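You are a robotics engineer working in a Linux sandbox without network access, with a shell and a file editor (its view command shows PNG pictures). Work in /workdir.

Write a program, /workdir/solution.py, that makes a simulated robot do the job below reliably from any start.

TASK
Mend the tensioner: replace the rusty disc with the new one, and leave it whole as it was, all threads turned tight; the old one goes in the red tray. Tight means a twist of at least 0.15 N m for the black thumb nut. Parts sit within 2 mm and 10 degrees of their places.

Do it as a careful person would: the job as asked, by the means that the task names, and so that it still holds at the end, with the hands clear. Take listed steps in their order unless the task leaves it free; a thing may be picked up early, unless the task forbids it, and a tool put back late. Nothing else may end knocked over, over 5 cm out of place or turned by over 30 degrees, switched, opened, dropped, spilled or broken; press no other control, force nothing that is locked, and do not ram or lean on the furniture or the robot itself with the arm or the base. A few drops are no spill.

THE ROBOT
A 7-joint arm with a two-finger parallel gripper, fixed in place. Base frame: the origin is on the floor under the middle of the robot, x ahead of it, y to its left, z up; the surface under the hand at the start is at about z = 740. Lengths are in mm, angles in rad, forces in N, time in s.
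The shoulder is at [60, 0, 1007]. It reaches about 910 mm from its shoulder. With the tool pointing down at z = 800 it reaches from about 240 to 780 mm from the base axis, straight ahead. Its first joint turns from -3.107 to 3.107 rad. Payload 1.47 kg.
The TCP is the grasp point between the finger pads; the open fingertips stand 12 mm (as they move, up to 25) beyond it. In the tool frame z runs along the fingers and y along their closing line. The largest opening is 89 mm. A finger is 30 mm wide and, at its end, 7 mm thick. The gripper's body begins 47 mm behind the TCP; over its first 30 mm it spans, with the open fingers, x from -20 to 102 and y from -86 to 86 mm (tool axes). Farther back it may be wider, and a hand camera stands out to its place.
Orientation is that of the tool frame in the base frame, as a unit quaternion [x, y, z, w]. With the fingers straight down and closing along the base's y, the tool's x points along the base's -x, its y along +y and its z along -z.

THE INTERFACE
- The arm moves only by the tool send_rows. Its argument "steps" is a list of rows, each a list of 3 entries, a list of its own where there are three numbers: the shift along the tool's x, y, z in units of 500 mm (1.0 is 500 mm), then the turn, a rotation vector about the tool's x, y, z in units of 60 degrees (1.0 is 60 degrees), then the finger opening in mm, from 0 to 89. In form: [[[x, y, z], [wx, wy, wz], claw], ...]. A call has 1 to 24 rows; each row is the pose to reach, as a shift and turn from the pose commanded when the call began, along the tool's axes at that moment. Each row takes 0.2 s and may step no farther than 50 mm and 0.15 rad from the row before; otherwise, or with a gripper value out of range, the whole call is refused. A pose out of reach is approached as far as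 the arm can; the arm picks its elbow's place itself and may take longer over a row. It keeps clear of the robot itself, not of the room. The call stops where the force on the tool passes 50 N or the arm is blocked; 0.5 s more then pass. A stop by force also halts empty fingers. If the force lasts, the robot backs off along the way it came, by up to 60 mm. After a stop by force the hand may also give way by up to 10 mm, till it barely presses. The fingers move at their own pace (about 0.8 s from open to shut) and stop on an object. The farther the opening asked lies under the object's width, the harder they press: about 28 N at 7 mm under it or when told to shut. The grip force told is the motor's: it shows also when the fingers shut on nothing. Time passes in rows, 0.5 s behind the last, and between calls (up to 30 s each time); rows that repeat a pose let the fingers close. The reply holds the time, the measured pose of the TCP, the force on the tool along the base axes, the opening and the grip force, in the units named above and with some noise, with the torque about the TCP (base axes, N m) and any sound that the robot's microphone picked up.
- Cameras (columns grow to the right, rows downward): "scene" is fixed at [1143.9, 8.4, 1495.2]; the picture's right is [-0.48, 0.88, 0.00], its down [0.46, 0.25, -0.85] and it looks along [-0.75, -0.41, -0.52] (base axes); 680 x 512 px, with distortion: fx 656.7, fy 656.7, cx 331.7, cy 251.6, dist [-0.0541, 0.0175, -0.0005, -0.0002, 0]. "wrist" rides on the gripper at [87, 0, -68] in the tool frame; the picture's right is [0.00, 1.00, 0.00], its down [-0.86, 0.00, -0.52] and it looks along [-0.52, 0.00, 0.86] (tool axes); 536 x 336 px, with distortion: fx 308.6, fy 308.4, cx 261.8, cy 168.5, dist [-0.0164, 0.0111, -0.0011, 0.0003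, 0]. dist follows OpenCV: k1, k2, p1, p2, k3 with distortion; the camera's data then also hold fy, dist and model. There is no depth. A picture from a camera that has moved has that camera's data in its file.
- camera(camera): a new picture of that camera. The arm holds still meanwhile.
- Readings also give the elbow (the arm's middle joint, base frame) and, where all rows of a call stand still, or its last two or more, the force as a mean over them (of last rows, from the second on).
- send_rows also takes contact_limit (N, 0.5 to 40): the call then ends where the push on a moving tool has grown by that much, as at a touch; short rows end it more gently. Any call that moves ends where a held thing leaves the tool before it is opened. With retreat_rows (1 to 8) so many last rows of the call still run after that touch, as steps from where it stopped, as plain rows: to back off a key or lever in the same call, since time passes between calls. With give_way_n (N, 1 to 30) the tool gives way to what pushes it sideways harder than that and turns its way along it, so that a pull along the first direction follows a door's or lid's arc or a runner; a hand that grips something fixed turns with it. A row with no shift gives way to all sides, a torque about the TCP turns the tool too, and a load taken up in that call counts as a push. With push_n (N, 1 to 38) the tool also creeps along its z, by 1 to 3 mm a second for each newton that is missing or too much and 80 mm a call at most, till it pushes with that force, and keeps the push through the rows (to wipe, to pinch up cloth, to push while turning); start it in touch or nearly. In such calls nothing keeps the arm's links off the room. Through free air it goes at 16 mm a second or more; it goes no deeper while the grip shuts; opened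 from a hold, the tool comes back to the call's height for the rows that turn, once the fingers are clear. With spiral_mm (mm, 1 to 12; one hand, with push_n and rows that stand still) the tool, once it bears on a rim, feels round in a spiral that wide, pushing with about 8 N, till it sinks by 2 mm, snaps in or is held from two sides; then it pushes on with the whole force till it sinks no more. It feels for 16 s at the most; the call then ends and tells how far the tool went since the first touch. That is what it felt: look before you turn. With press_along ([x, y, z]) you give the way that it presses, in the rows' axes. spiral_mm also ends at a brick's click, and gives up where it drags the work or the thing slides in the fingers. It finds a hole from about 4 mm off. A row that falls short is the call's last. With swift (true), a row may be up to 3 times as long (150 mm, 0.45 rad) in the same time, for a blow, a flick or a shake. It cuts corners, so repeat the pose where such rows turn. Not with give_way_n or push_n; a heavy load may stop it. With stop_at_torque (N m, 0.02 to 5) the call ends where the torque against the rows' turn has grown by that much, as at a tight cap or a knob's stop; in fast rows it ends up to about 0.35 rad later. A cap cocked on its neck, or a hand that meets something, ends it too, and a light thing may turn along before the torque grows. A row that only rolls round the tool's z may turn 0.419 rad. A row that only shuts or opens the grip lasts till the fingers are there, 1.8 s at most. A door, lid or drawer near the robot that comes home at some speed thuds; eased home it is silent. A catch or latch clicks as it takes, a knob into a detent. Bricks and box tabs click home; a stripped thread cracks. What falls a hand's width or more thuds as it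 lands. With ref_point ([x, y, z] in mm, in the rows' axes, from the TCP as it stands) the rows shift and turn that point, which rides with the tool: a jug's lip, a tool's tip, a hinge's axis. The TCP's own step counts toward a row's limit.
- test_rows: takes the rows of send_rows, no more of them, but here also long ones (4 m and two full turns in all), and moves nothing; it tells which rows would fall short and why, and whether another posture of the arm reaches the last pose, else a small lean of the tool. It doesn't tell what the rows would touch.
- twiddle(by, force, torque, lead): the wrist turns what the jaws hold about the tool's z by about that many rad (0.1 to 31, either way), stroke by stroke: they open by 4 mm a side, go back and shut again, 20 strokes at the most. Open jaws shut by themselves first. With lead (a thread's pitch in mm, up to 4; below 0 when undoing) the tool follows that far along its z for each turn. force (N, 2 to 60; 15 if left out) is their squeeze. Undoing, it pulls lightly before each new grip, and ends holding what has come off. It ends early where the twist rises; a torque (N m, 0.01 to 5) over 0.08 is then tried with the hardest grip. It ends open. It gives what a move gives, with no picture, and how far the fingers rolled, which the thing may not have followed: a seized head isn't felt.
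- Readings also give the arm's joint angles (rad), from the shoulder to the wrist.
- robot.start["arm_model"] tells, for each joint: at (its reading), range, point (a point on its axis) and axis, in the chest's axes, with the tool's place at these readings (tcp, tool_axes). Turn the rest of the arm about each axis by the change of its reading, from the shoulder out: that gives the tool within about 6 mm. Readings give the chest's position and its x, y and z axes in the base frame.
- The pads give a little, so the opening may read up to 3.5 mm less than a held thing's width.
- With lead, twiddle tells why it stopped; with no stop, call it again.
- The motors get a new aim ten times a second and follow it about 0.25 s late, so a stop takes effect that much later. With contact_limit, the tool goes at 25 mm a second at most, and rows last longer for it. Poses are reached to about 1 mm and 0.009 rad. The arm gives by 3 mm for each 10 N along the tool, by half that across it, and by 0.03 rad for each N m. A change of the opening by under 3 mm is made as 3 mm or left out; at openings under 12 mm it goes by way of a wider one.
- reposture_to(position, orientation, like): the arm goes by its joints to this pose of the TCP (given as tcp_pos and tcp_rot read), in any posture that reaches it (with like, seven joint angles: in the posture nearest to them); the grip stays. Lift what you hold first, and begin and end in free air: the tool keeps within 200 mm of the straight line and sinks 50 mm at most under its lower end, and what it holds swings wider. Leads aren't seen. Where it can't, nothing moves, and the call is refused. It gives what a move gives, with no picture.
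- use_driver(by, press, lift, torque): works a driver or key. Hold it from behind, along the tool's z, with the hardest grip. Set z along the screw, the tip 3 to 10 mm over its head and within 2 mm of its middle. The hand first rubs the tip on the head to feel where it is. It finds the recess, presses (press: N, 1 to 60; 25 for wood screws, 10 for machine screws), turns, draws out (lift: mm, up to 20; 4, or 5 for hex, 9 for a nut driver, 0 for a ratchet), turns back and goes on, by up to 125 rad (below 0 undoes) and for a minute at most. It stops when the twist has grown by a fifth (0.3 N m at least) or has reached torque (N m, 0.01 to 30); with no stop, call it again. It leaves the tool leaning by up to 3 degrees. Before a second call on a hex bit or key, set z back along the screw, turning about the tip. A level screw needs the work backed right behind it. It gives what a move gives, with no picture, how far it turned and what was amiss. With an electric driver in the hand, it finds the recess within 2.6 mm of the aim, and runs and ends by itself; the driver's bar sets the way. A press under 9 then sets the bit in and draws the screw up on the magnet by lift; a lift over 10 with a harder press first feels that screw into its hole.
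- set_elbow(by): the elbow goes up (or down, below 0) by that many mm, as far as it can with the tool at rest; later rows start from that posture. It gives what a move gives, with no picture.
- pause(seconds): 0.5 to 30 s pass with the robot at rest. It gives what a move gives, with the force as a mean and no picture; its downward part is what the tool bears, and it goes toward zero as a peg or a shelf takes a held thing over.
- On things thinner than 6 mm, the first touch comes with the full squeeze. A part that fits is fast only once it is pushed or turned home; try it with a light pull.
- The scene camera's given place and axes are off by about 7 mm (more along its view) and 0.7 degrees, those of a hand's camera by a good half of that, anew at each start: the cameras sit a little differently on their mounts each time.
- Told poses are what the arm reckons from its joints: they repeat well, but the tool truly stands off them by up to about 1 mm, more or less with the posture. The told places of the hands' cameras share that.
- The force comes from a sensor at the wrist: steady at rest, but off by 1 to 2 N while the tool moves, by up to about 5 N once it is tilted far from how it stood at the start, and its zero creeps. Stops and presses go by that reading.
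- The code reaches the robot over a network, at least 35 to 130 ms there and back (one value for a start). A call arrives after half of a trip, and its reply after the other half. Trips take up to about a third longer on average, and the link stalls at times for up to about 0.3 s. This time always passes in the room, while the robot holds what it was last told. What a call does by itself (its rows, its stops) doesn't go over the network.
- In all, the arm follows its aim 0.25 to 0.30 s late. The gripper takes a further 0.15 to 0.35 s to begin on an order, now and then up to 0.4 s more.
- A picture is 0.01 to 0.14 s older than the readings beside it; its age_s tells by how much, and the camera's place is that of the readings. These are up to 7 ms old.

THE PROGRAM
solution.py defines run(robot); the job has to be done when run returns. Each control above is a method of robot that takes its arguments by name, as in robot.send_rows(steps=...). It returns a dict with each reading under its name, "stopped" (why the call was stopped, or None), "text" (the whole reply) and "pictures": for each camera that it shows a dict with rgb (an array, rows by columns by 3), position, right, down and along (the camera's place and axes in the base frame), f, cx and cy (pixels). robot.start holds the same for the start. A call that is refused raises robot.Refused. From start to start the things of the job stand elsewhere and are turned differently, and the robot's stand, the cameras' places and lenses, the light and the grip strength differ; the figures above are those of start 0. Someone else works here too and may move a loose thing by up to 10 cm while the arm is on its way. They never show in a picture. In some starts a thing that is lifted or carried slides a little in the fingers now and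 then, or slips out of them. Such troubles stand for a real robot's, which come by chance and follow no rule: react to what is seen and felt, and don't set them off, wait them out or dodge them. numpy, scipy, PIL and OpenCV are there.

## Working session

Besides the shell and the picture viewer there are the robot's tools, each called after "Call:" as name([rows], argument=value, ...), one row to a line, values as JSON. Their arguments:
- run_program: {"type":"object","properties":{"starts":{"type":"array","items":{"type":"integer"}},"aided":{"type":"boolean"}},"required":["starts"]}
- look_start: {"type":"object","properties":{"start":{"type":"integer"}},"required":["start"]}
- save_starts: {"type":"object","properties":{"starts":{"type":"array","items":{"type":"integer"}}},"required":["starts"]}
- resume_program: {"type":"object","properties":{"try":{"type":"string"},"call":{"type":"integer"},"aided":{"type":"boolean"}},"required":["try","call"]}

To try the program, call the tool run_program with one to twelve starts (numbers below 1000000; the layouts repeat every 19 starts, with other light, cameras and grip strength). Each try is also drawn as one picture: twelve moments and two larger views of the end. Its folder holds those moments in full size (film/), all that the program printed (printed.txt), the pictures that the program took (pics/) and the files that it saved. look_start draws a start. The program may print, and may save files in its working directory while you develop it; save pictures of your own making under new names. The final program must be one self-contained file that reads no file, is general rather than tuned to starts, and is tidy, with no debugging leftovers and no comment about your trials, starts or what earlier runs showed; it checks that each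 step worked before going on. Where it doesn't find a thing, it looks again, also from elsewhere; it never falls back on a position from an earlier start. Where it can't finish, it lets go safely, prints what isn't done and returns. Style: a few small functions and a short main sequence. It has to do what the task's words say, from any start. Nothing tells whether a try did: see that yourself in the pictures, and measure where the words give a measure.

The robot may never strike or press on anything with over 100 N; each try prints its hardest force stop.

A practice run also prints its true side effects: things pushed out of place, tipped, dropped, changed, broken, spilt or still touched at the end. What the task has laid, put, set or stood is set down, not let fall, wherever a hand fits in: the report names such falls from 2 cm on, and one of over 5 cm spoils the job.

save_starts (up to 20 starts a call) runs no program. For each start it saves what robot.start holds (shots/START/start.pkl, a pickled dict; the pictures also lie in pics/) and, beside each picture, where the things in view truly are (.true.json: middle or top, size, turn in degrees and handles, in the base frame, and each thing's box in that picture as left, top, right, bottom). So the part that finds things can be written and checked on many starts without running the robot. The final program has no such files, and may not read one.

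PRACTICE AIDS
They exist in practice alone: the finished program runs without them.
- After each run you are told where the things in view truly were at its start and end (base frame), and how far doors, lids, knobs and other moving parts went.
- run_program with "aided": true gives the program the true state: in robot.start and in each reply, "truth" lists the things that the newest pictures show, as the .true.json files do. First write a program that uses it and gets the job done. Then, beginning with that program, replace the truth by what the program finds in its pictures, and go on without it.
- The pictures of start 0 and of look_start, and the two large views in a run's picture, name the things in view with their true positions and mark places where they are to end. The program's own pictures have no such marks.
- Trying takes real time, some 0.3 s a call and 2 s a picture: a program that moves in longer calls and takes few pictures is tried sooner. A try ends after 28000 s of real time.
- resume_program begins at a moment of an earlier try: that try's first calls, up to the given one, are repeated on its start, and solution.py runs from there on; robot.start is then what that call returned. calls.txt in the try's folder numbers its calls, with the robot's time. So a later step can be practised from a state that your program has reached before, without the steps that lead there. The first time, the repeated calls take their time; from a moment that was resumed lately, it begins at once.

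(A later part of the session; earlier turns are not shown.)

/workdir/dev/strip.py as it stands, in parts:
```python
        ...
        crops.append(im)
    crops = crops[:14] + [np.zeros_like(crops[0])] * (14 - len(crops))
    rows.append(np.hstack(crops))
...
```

View /tmp/m.png

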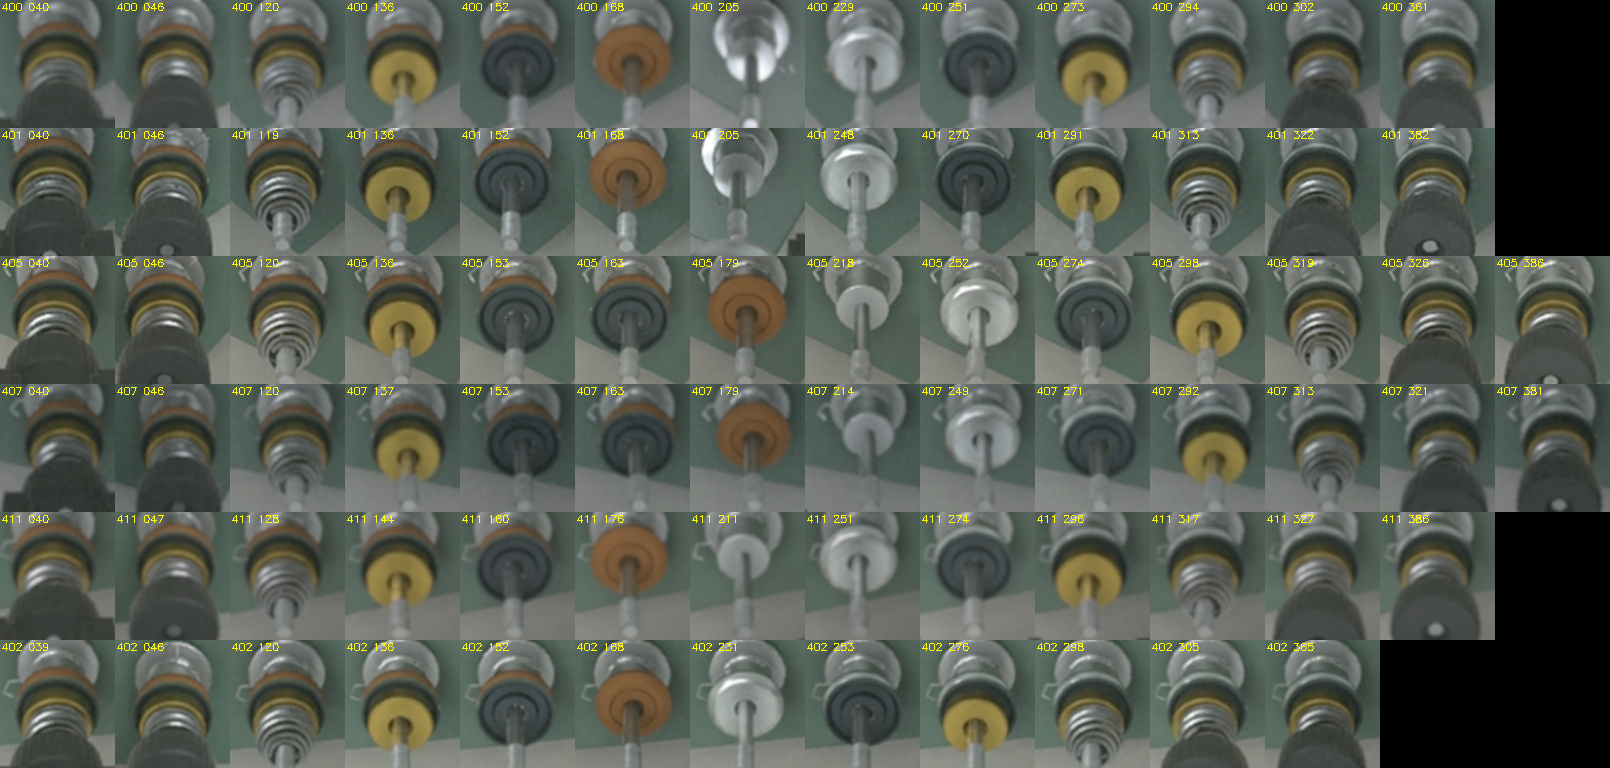

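```bash
cd /workdir; python3 - <<'EOF'
import glob, json, collections
c = collections.Counter()
for f in glob.glob('shots/*/pics/*scene*.true.json') + glob.glob('shots/*/*scene*.true.json'):
    t = json.load(open(f)); t = t if isinstance(t, list) else t.get('things', t)
    for x in t:
        if 'disc' in x['name'] and 'centre' in x: c[x['name'], round(x['centre'][2]), round(x['tilt'])] += 1
print(c)
EOF
cmp solution.py dev/main.py && echo final
```

```text
Counter({('disc', 760, 0): 119, ('disc', 804, 180): 119, ('rusty disc', 800, 0): 119})
final
```

Call:
run_program(starts=[412,413,414,415,416,417,418,5019,5020,5021,5022,5023])

```text
start 412: the program ran to its end; ended at 518 s after 337 calls; force stops 0; side effects: none; picture: runs/046_start412/film.png
truly, at the start (base frame, mm): green service block middle [651.0, 191.0, 791.0], turned -64.0 degrees; disc middle [626.0, 325.0, 760.0], turned 100.0 degrees; disc middle [651.0, 191.0, 804.0], turned -64.0 degrees; brass pressure washer middle [651.0, 191.0, 810.0], turned -64.0 degrees; cone spring middle [651.0, 191.0, 822.0], turned -64.0 degrees; black thumb nut middle [651.0, 191.0, 837.0], turned -64.0 degrees; rusty disc middle [651.0, 191.0, 800.0], turned -64.0 degrees; red tray top [581.0, 11.0, 744.0], turned -112.0 degrees; red tray middle [581.0, 11.0, 751.0], turned -112.0 degrees; yellow t-shirt middle [722.0, -294.0, 748.0], its own corners (two of the hem, then the upper outer ends) [[788.0, -173.0, 742.0], [781.0, -174.0, 756.0], [859.0, -274.0, 749.0], [868.0, -285.0, 750.0]], the middle of its top edge [626.0, -196.0, 763.0], 32% lying open
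truly, at the end (base frame, mm): green service block middle [651.0, 191.0, 791.0], turned -64.0 degrees; disc middle [652.0, 191.0, 800.0], turned 141.0 degrees; disc middle [652.0, 192.0, 804.0], turned -64.0 degrees; brass pressure washer middle [652.0, 191.0, 810.0], turned -64.0 degrees; cone spring middle [652.0, 192.0, 822.0], turned -64.0 degrees; black thumb nut middle [651.0, 191.0, 837.0], turned 148.0 degrees; rusty disc middle [582.0, 11.0, 746.0], turned -80.0 degrees; red tray top [581.0, 11.0, 744.0], turned -112.0 degrees; red tray middle [581.0, 11.0, 751.0], turned -112.0 degrees; peg board middle [645.0, 389.0, 752.0], turned -80.0 degrees; tensioner leaflet middle [908.0, 160.0, 873.0], turned -78.0 degrees
The thumb nut is tight with 0.22 N m.

start 413: the program ran to its end; ended at 549 s after 362 calls; force stops 0; side effects: none; picture: runs/046_start413/film.png
truly, at the start (base frame, mm): green service block middle [599.0, 339.0, 791.0], turned -134.0 degrees; disc middle [570.0, 469.0, 760.0], turned 101.0 degrees; disc middle [599.0, 339.0, 804.0], turned -134.0 degrees; brass pressure washer middle [599.0, 339.0, 810.0], turned -134.0 degrees; cone spring middle [599.0, 339.0, 822.0], turned -134.0 degrees; black thumb nut middle [599.0, 339.0, 837.0], turned -134.0 degrees; rusty disc middle [599.0, 339.0, 800.0], turned -134.0 degrees; red tray top [594.0, 112.0, 744.0], turned -92.0 degrees; red tray middle [594.0, 112.0, 751.0], turned -92.0 degrees
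truly, at the end (base frame, mm): green service block middle [599.0, 339.0, 791.0], turned -134.0 degrees; disc middle [599.0, 339.0, 800.0], turned 45.0 degrees; disc middle [598.0, 339.0, 804.0], turned -145.0 degrees; brass pressure washer middle [599.0, 339.0, 810.0], turned -134.0 degrees; cone spring middle [599.0, 339.0, 822.0], turned -132.0 degrees; black thumb nut middle [599.0, 339.0, 837.0], turned 62.0 degrees; rusty disc middle [595.0, 112.0, 746.0], turned -154.0 degrees; red tray top [594.0, 112.0, 744.0], turned -92.0 degrees; red tray middle [594.0, 112.0, 751.0], turned -92.0 degrees; peg board middle [588.0, 534.0, 752.0], turned -79.0 degrees; tensioner leaflet middle [850.0, 283.0, 873.0], turned -99.0 degrees
Trying again: the upper disc has slipped.
The thumb nut is tight with 0.21 N m.

start 414: the program ran to its end; ended at 564 s after 376 calls; force stops 0; side effects: none; picture: runs/046_start414/film.png
truly, at the start (base frame, mm): green service block middle [656.0, 196.0, 791.0], turned -89.0 degrees; disc middle [614.0, 366.0, 760.0], turned 81.0 degrees; disc middle [656.0, 196.0, 804.0], turned -89.0 degrees; brass pressure washer middle [656.0, 196.0, 810.0], turned -89.0 degrees; cone spring middle [656.0, 196.0, 822.0], turned -89.0 degrees; black thumb nut middle [656.0, 196.0, 837.0], turned -89.0 degrees; rusty disc middle [656.0, 196.0, 800.0], turned -89.0 degrees; red tray top [690.0, 13.0, 744.0], turned -75.0 degrees; red tray middle [690.0, 13.0, 751.0], turned -75.0 degrees
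truly, at the end (base frame, mm): green service block middle [656.0, 196.0, 791.0], turned -89.0 degrees; disc middle [656.0, 197.0, 800.0], turned 132.0 degrees; disc middle [656.0, 197.0, 804.0], turned -89.0 degrees; brass pressure washer middle [656.0, 197.0, 810.0], turned -89.0 degrees; cone spring middle [656.0, 197.0, 822.0], turned -88.0 degrees; black thumb nut middle [656.0, 196.0, 837.0], turned 176.0 degrees; rusty disc middle [689.0, 14.0, 746.0], turned -106.0 degrees; red tray top [690.0, 13.0, 744.0], turned -75.0 degrees; red tray middle [690.0, 13.0, 751.0], turned -75.0 degrees; peg board middle [652.0, 421.0, 752.0], turned -99.0 degrees; tensioner leaflet middle [925.0, 225.0, 873.0], turned -105.0 degrees
Trying again: the thumb nut has slipped.
The thumb nut is tight with 0.19 N m.

start 415: the program ran to its end; ended at 519 s after 336 calls; force stops 0; side effects: none; picture: runs/046_start415/film.png
truly, at the start (base frame, mm): green service block middle [195.0, -468.0, 791.0], turned 135.0 degrees; disc middle [388.0, -473.0, 760.0], turned 0.0 degrees; disc middle [195.0, -468.0, 804.0], turned 135.0 degrees; brass pressure washer middle [195.0, -468.0, 810.0], turned 135.0 degrees; cone spring middle [195.0, -468.0, 822.0], turned 135.0 degrees; black thumb nut middle [195.0, -468.0, 837.0], turned 135.0 degrees; rusty disc middle [195.0, -468.0, 800.0], turned 135.0 degrees; red tray top [28.0, -479.0, 744.0], turned -161.0 degrees; yellow t-shirt middle [-244.0, -572.0, 748.0], its own corners (two of the hem, then the upper outer ends) [[-123.0, -638.0, 742.0], [-125.0, -631.0, 756.0], [-225.0, -709.0, 749.0], [-235.0, -718.0, 750.0]], the middle of its top edge [-147.0, -476.0, 763.0], 32% lying open; red tray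 middle [28.0, -479.0, 751.0], turned -161.0 degrees
truly, at the end (base frame, mm): green service block middle [195.0, -468.0, 791.0], turned 135.0 degrees; disc middle [194.0, -468.0, 800.0], turned 31.0 degrees; disc middle [195.0, -468.0, 804.0], turned 135.0 degrees; brass pressure washer middle [194.0, -468.0, 810.0], turned 151.0 degrees; cone spring middle [194.0, -468.0, 822.0], turned 135.0 degrees; black thumb nut middle [195.0, -468.0, 837.0], turned -23.0 degrees; rusty disc middle [26.0, -480.0, 746.0], turned 116.0 degrees; red tray top [28.0, -479.0, 744.0], turned -161.0 degrees; red tray middle [28.0, -479.0, 751.0], turned -161.0 degrees; tensioner leaflet middle [190.0, -713.0, 873.0], turned -173.0 degrees; peg board middle [448.0, -503.0, 752.0], turned -180.0 degrees
The thumb nut is tight with 0.22 N m.

start 416: the program ran to its end; ended at 515 s after 338 calls; force stops 0; side effects: none; picture: runs/046_start416/film.png
truly, at the start (base frame, mm): green service block middle [412.0, 356.0, 791.0], turned -86.0 degrees; disc middle [493.0, 478.0, 760.0], turned 120.0 degrees; disc middle [412.0, 356.0, 804.0], turned -86.0 degrees; brass pressure washer middle [412.0, 356.0, 810.0], turned -86.0 degrees; cone spring middle [412.0, 356.0, 822.0], turned -86.0 degrees; black thumb nut middle [412.0, 356.0, 837.0], turned -86.0 degrees; rusty disc middle [412.0, 356.0, 800.0], turned -86.0 degrees; red tray top [514.0, 111.0, 744.0], turned -112.0 degrees; red tray middle [514.0, 111.0, 751.0], turned -112.0 degrees; peg board middle [488.0, 545.0, 752.0], turned -60.0 degrees; tensioner leaflet middle [772.0, 365.0, 873.0], turned -97.0 degrees
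truly, at the end (base frame, mm): green service block middle [412.0, 356.0, 791.0], turned -86.0 degrees; disc middle [412.0, 356.0, 800.0], turned 167.0 degrees; disc middle [412.0, 356.0, 804.0], turned -86.0 degrees; brass pressure washer middle [412.0, 356.0, 810.0], turned -85.0 degrees; cone spring middle [412.0, 355.0, 822.0], turned -86.0 degrees; black thumb nut middle [412.0, 356.0, 837.0], turned 96.0 degrees; rusty disc middle [514.0, 110.0, 746.0], turned -116.0 degrees; red tray top [515.0, 111.0, 744.0], turned -112.0 degrees; red tray middle [515.0, 111.0, 751.0], turned -112.0 degrees; peg board middle [488.0, 545.0, 752.0], turned -60.0 degrees
The thumb nut is tight with 0.22 N m.

start 417: the program ran to its end; ended at 545 s after 338 calls; force stops 0; side effects: none; picture: runs/046_start417/film.png
truly, at the start (base frame, mm): green service block middle [478.0, 151.0, 791.0], turned -81.0 degrees; disc middle [568.0, 331.0, 760.0], turned 90.0 degrees; disc middle [478.0, 151.0, 804.0], turned -81.0 degrees; brass pressure washer middle [478.0, 151.0, 810.0], turned -81.0 degrees; cone spring middle [478.0, 151.0, 822.0], turned -81.0 degrees; black thumb nut middle [478.0, 151.0, 837.0], turned -81.0 degrees; rusty disc middle [478.0, 151.0, 800.0], turned -81.0 degrees; red tray top [532.0, -36.0, 744.0], turned -74.0 degrees; peg board middle [598.0, 391.0, 752.0], turned -90.0 degrees; red tray middle [532.0, -36.0, 751.0], turned -74.0 degrees; tensioner leaflet middle [838.0, 184.0, 873.0], turned -103.0 degrees
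truly, at the end (base frame, mm): green service block middle [477.0, 150.0, 791.0], turned -81.0 degrees; disc middle [477.0, 151.0, 800.0], turned -20.0 degrees; disc middle [477.0, 151.0, 804.0], turned -81.0 degrees; brass pressure washer middle [477.0, 151.0, 810.0], turned -65.0 degrees; cone spring middle [477.0, 150.0, 822.0], turned -81.0 degrees; black thumb nut middle [477.0, 150.0, 837.0], turned 154.0 degrees; rusty disc middle [536.0, -36.0, 746.0], turned -103.0 degrees; red tray top [533.0, -36.0, 744.0], turned -74.0 degrees; red tray middle [533.0, -36.0, 751.0], turned -74.0 degrees; peg board middle [597.0, 391.0, 752.0], turned -90.0 degrees
The thumb nut is tight with 0.21 N m.

start 418: the program ran to its end; ended at 517 s after 336 calls; force stops 0; side effects: none; picture: runs/046_start418/film.png
truly, at the start (base frame, mm): green service block middle [277.0, -511.0, 791.0], turned 143.0 degrees; disc middle [422.0, -419.0, 760.0], turned 8.0 degrees; disc middle [277.0, -511.0, 804.0], turned 143.0 degrees; brass pressure washer middle [277.0, -511.0, 810.0], turned 143.0 degrees; cone spring middle [277.0, -511.0, 822.0], turned 143.0 degrees; black thumb nut middle [277.0, -511.0, 837.0], turned 143.0 degrees; rusty disc middle [277.0, -511.0, 800.0], turned 143.0 degrees; red tray top [94.0, -430.0, 744.0], turned 146.0 degrees; red tray middle [94.0, -430.0, 751.0], turned 146.0 degrees; yellow t-shirt middle [-194.0, -572.0, 748.0], its own corners (two of the hem, then the upper outer ends) [[-73.0, -638.0, 742.0], [-75.0, -631.0, 756.0], [-175.0, -709.0, 749.0], [-185.0, -718.0, 750.0]], the middle of its top edge [-97.0, -476.0, 763.0], 32% lying open
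truly, at the end (base frame, mm): green service block middle [277.0, -511.0, 791.0], turned 143.0 degrees; disc middle [277.0, -512.0, 800.0], turned 39.0 degrees; disc middle [277.0, -511.0, 804.0], turned 144.0 degrees; brass pressure washer middle [277.0, -512.0, 810.0], turned 143.0 degrees; cone spring middle [277.0, -511.0, 822.0], turned 144.0 degrees; black thumb nut middle [277.0, -511.0, 837.0], turned 11.0 degrees; rusty disc middle [94.0, -431.0, 746.0], turned 126.0 degrees; red tray top [94.0, -430.0, 744.0], turned 146.0 degrees; red tray middle [94.0, -430.0, 751.0], turned 146.0 degrees; peg board middle [486.0, -440.0, 752.0], turned -172.0 degrees; tensioner leaflet middle [291.0, -760.0, 873.0], turned 162.0 degrees
The thumb nut is tight with 0.25 N m.

start 5019: the program ran to its end; ended at 524 s after 338 calls; force stops 0; side effects: none; picture: runs/046_start5019/film.png
truly, at the start (base frame, mm): green service block middle [655.0, 317.0, 791.0], turned -103.0 degrees; disc middle [677.0, 439.0, 760.0], turned 94.0 degrees; disc middle [655.0, 317.0, 804.0], turned -103.0 degrees; brass pressure washer middle [655.0, 317.0, 810.0], turned -103.0 degrees; cone spring middle [655.0, 317.0, 822.0], turned -103.0 degrees; black thumb nut middle [655.0, 317.0, 837.0], turned -103.0 degrees; rusty disc middle [655.0, 317.0, 800.0], turned -103.0 degrees; red tray top [648.0, 97.0, 744.0], turned -95.0 degrees; red tray middle [648.0, 97.0, 751.0], turned -95.0 degrees; peg board middle [703.0, 501.0, 752.0], turned -86.0 degrees
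truly, at the end (base frame, mm): green service block middle [655.0, 317.0, 791.0], turned -103.0 degrees; disc middle [655.0, 317.0, 800.0], turned 87.0 degrees; disc middle [654.0, 317.0, 804.0], turned -102.0 degrees; brass pressure washer middle [655.0, 317.0, 810.0], turned -102.0 degrees; cone spring middle [655.0, 317.0, 822.0], turned -102.0 degrees; black thumb nut middle [655.0, 317.0, 837.0], turned 79.0 degrees; rusty disc middle [648.0, 97.0, 746.0], turned -120.0 degrees; red tray top [648.0, 97.0, 744.0], turned -95.0 degrees; red tray middle [648.0, 97.0, 751.0], turned -95.0 degrees; peg board middle [703.0, 501.0, 752.0], turned -86.0 degrees; tensioner leaflet middle [910.0, 235.0, 873.0], turned -93.0 degrees
The thumb nut is tight with 0.22 N m.

start 5020: the program ran to its end; ended at 546 s after 339 calls; force stops 0; side effects: none; picture: runs/046_start5020/film.png
truly, at the start (base frame, mm): green service block middle [221.0, -504.0, 791.0], turned -174.0 degrees; disc middle [388.0, -473.0, 760.0], turned 0.0 degrees; disc middle [221.0, -504.0, 804.0], turned -174.0 degrees; brass pressure washer middle [221.0, -504.0, 810.0], turned -174.0 degrees; cone spring middle [221.0, -504.0, 822.0], turned -174.0 degrees; black thumb nut middle [221.0, -504.0, 837.0], turned -174.0 degrees; rusty disc middle [221.0, -504.0, 800.0], turned -174.0 degrees; red tray top [66.0, -425.0, 744.0], turned 162.0 degrees; red tray middle [66.0, -425.0, 751.0], turned 162.0 degrees; peg board middle [448.0, -503.0, 752.0], turned 180.0 degrees; tensioner leaflet middle [281.0, -739.0, 873.0], turned 170.0 degrees
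truly, at the end (base frame, mm): green service block middle [221.0, -504.0, 791.0], turned -174.0 degrees; disc middle [221.0, -504.0, 800.0], turned -130.0 degrees; disc middle [221.0, -504.0, 804.0], turned -173.0 degrees; brass pressure washer middle [221.0, -504.0, 810.0], turned -174.0 degrees; cone spring middle [221.0, -504.0, 822.0], turned -174.0 degrees; black thumb nut middle [221.0, -504.0, 837.0], turned 58.0 degrees; rusty disc middle [65.0, -426.0, 746.0], turned 170.0 degrees; red tray top [66.0, -425.0, 744.0], turned 162.0 degrees; red tray middle [66.0, -425.0, 751.0], turned 162.0 degrees; peg board middle [448.0, -503.0, 752.0], turned 180.0 degrees; tensioner leaflet middle [281.0, -739.0, 873.0], turned 170.0 degrees
The thumb nut is tight with 0.23 N m.

start 5021: the program ran to its end; ended at 535 s after 338 calls; force stops 0; side effects: none; picture: runs/046_start5021/film.png
truly, at the start (base frame, mm): green service block middle [502.0, 175.0, 791.0], turned -66.0 degrees; disc middle [472.0, 316.0, 760.0], turned 89.0 degrees; disc middle [502.0, 175.0, 804.0], turned -66.0 degrees; brass pressure washer middle [502.0, 175.0, 810.0], turned -66.0 degrees; cone spring middle [502.0, 175.0, 822.0], turned -66.0 degrees; black thumb nut middle [502.0, 175.0, 837.0], turned -66.0 degrees; rusty disc middle [502.0, 175.0, 800.0], turned -66.0 degrees; red tray top [524.0, -9.0, 744.0], turned -98.0 degrees; peg board middle [503.0, 375.0, 752.0], turned -91.0 degrees; tensioner leaflet middle [775.0, 228.0, 873.0], turned -108.0 degrees; red tray middle [524.0, -9.0, 751.0], turned -98.0 degrees
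truly, at the end (base frame, mm): green service block middle [502.0, 175.0, 791.0], turned -66.0 degrees; disc middle [501.0, 176.0, 800.0], turned 139.0 degrees; disc middle [502.0, 176.0, 804.0], turned -113.0 degrees; brass pressure washer middle [502.0, 176.0, 810.0], turned -67.0 degrees; cone spring middle [502.0, 176.0, 822.0], turned -67.0 degrees; black thumb nut middle [502.0, 175.0, 837.0], turned -176.0 degrees; rusty disc middle [525.0, -10.0, 746.0], turned -91.0 degrees; red tray top [524.0, -9.0, 744.0], turned -98.0 degrees; red tray middle [524.0, -9.0, 751.0], turned -98.0 degrees; peg board middle [503.0, 375.0, 752.0], turned -91.0 degrees; tensioner leaflet middle [775.0, 228.0, 873.0], turned -108.0 degrees
The thumb nut is tight with 0.20 N m.

start 5022: the program ran to its end; ended at 528 s after 344 calls; force stops 0; side effects: none; picture: runs/046_start5022/film.png
truly, at the start (base frame, mm): green service block middle [556.0, 281.0, 791.0], turned -138.0 degrees; disc middle [463.0, 423.0, 760.0], turned 101.0 degrees; disc middle [556.0, 281.0, 804.0], turned -138.0 degrees; brass pressure washer middle [556.0, 281.0, 810.0], turned -138.0 degrees; cone spring middle [556.0, 281.0, 822.0], turned -138.0 degrees; black thumb nut middle [556.0, 281.0, 837.0], turned -138.0 degrees; rusty disc middle [556.0, 281.0, 800.0], turned -138.0 degrees; red tray top [521.0, 124.0, 744.0], turned -71.0 degrees; peg board middle [482.0, 487.0, 752.0], turned -79.0 degrees
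truly, at the end (base frame, mm): green service block middle [556.0, 281.0, 791.0], turned -138.0 degrees; disc middle [557.0, 282.0, 800.0], turned -29.0 degrees; disc middle [557.0, 281.0, 804.0], turned 178.0 degrees; brass pressure washer middle [556.0, 282.0, 810.0], turned 177.0 degrees; cone spring middle [556.0, 281.0, 822.0], turned -138.0 degrees; black thumb nut middle [556.0, 281.0, 837.0], turned 46.0 degrees; rusty disc middle [523.0, 124.0, 746.0], turned -153.0 degrees; red tray top [521.0, 124.0, 744.0], turned -71.0 degrees; red tray middle [521.0, 124.0, 751.0], turned -71.0 degrees; peg board middle [482.0, 487.0, 752.0], turned -79.0 degrees; tensioner leaflet middle [795.0, 254.0, 873.0], turned -84.0 degrees
The thumb nut is tight with 0.20 N m.

start 5023: the program ran to its end; ended at 563 s after 347 calls; force stops 0; side effects: none; picture: runs/046_start5023/film.png
truly, at the start (base frame, mm): green service block middle [623.0, 146.0, 791.0], turned -104.0 degrees; disc middle [531.0, 345.0, 760.0], turned 69.0 degrees; disc middle [623.0, 146.0, 804.0], turned -104.0 degrees; brass pressure washer middle [623.0, 146.0, 810.0], turned -104.0 degrees; cone spring middle [623.0, 146.0, 822.0], turned -104.0 degrees; black thumb nut middle [623.0, 146.0, 837.0], turned -104.0 degrees; rusty disc middle [623.0, 146.0, 800.0], turned -104.0 degrees; red tray top [551.0, -34.0, 744.0], turned -69.0 degrees; peg board middle [581.0, 391.0, 752.0], turned -111.0 degrees
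truly, at the end (base frame, mm): green service block middle [622.0, 146.0, 791.0], turned -104.0 degrees; disc middle [622.0, 146.0, 800.0], turned 137.0 degrees; disc middle [622.0, 147.0, 804.0], turned -103.0 degrees; brass pressure washer middle [622.0, 146.0, 810.0], turned -72.0 degrees; cone spring middle [622.0, 147.0, 822.0], turned -103.0 degrees; black thumb nut middle [622.0, 146.0, 837.0], turned 108.0 degrees; rusty disc middle [553.0, -34.0, 746.0], turned -122.0 degrees; red tray top [551.0, -34.0, 744.0], turned -69.0 degrees; red tray middle [551.0, -34.0, 751.0], turned -69.0 degrees; tensioner leaflet middle [827.0, 69.0, 873.0], turned -87.0 degrees; peg board middle [581.0, 391.0, 752.0], turned -111.0 degrees
The thumb nut is tight with 0.22 N m.
```

```bash
cd /workdir; sed -i 's|crops = crops\[:14\] + \[np.zeros_like(crops\[0\])\] \* (14 - len(crops))|crops = crops[-6:]|; s|cv2.imwrite(.*|cv2.imwrite("/tmp/m.png", np.vstack([np.hstack(rows[i:i + 2]) for i in range(0, len(rows), 2)]))|' dev/strip.py
python3 dev/strip.py 045_start403:221,-504 045_start404:502,175 045_start406:623,146 045_start408:514,371 045_start409:639,301 045_start410:475,316 046_start412:651,191 046_start413:599,339 046_start414:656,196 046_start415:195,-468 046_start416:412,356 046_start417:478,151 046_start418:277,-511 046_start5019:655,317 046_start5020:221,-504 046_start5021:502,175 046_start5022:556,281 046_start5023:623,146; for r in 045_start401 045_start411 046_start413 046_start414; do echo $r; ls runs/$r/pics | grep wrist.png | cut -c1-3 | tr '\n' ' '; echo; done
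```

```text
045_start401
000 003 007 010 015 020 023 028 032 040 046 119 136 152 168 177 186 189 194 205 215 219 224 227 232 236 248 256 260 270 277 282 291 299 303 313 322 382 
045_start411
000 003 007 010 015 020 023 028 033 040 047 128 144 160 176 185 194 197 201 211 219 223 233 236 241 251 260 265 274 282 286 296 303 308 317 327 386 
046_start413
000 003 007 010 015 019 023 027 032 039 046 120 136 153 163 179 188 197 200 205 215 227 232 236 240 244 254 262 266 276 283 288 297 305 309 319 326 386 
046_start414
000 003 007 010 015 020 023 028 032 040 047 118 123 128 132 137 154 170 186 201 210 219 222 226 236 244 248 258 265 270 279 287 291 301 308 312 317 321 325 335 342 402 
```

View /tmp/m.png

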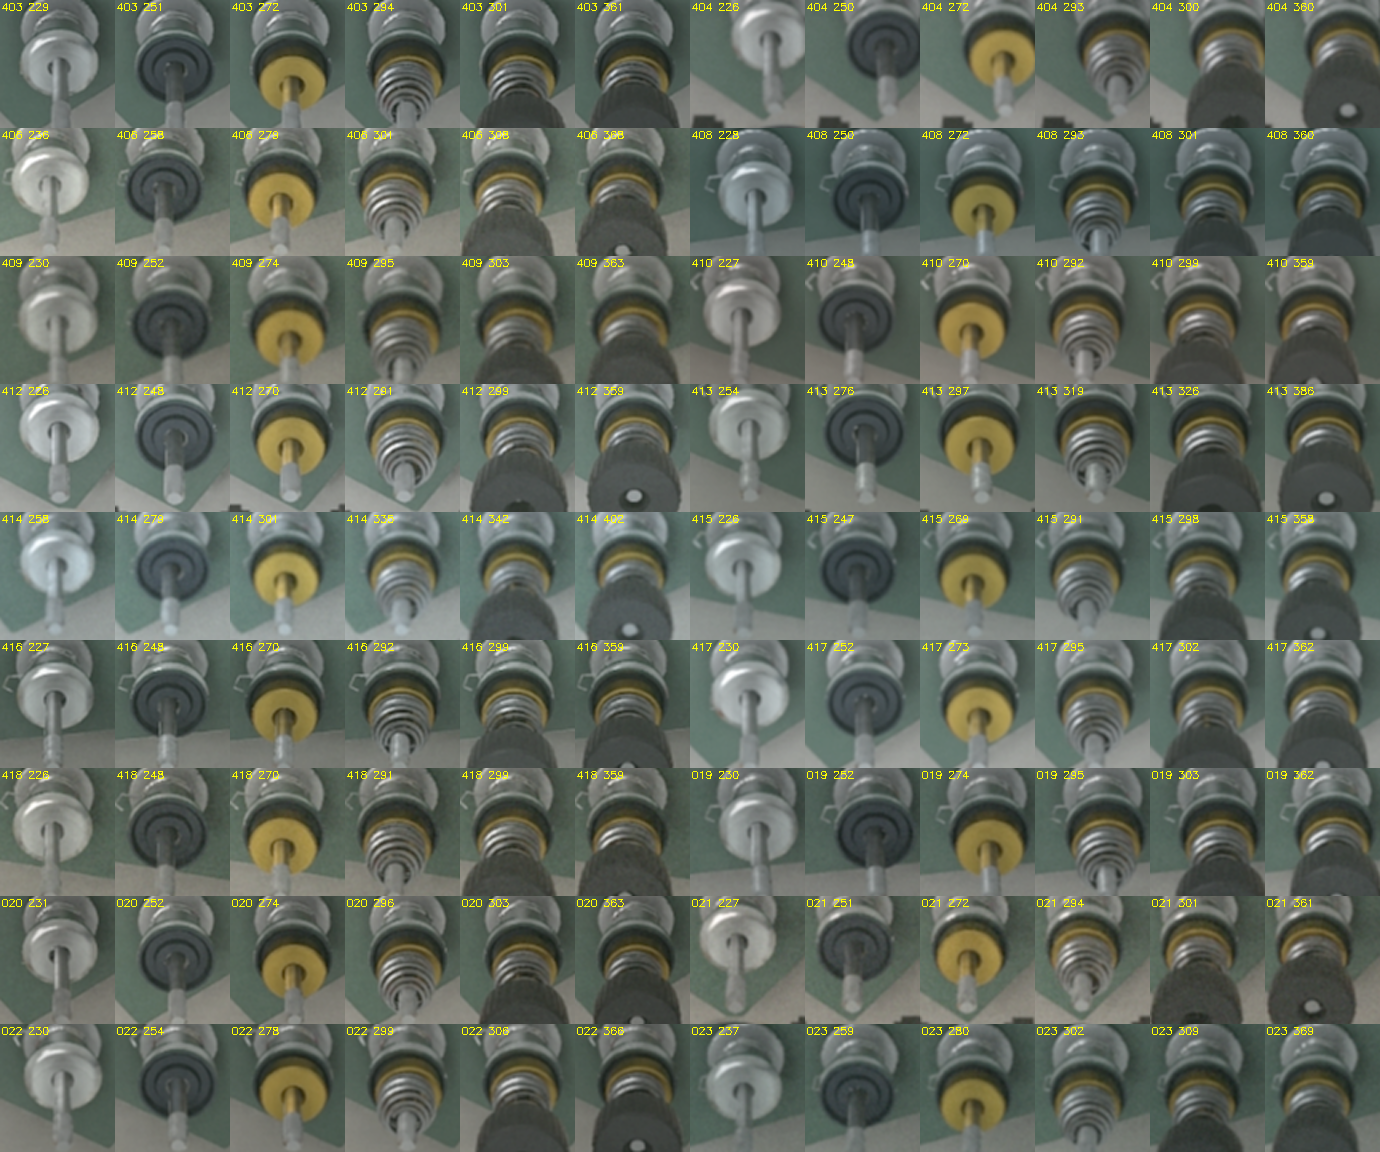

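```bash
cd /workdir; python3 - <<'EOF'
import cv2, numpy as np
L = [('046_start414', 118), ('046_start414', 137), ('046_start413', 163), ('045_start401', 215), ('045_start401', 219), ('045_start401', 224), ('045_start411', 219), ('045_start411', 223), ('045_start411', 233)]
ims = []
for d, n in L:
    im = cv2.imread(f'runs/{d}/pics/{n:03d}_wrist.png'); im = np.uint8(255 * (im / 255) ** .75)
    cv2.putText(im, f'{d[-3:]} {n}', (3, 16), 0, .55, (0, 255, 255), 1); ims.append(im)
cv2.imwrite('/tmp/m.png', np.vstack([np.hstack(ims[i:i + 3]) for i in (0, 3, 6)]))
EOF
cmp solution.py dev/main.py && echo final
```

```text
final
```

View /tmp/m.png

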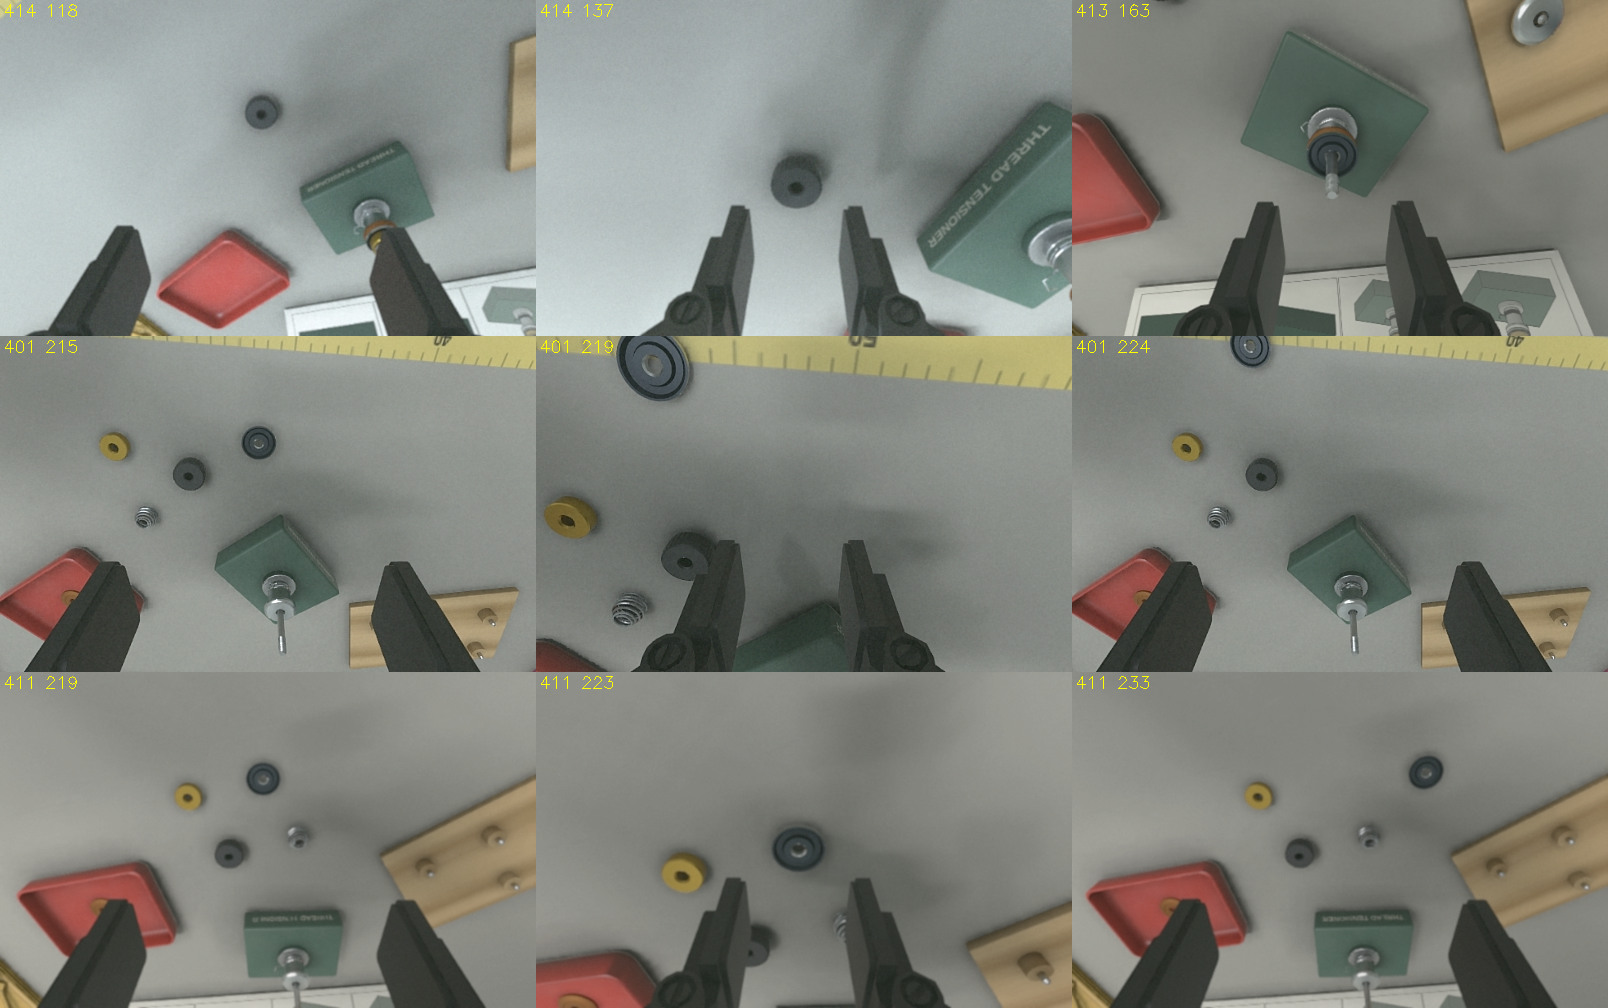

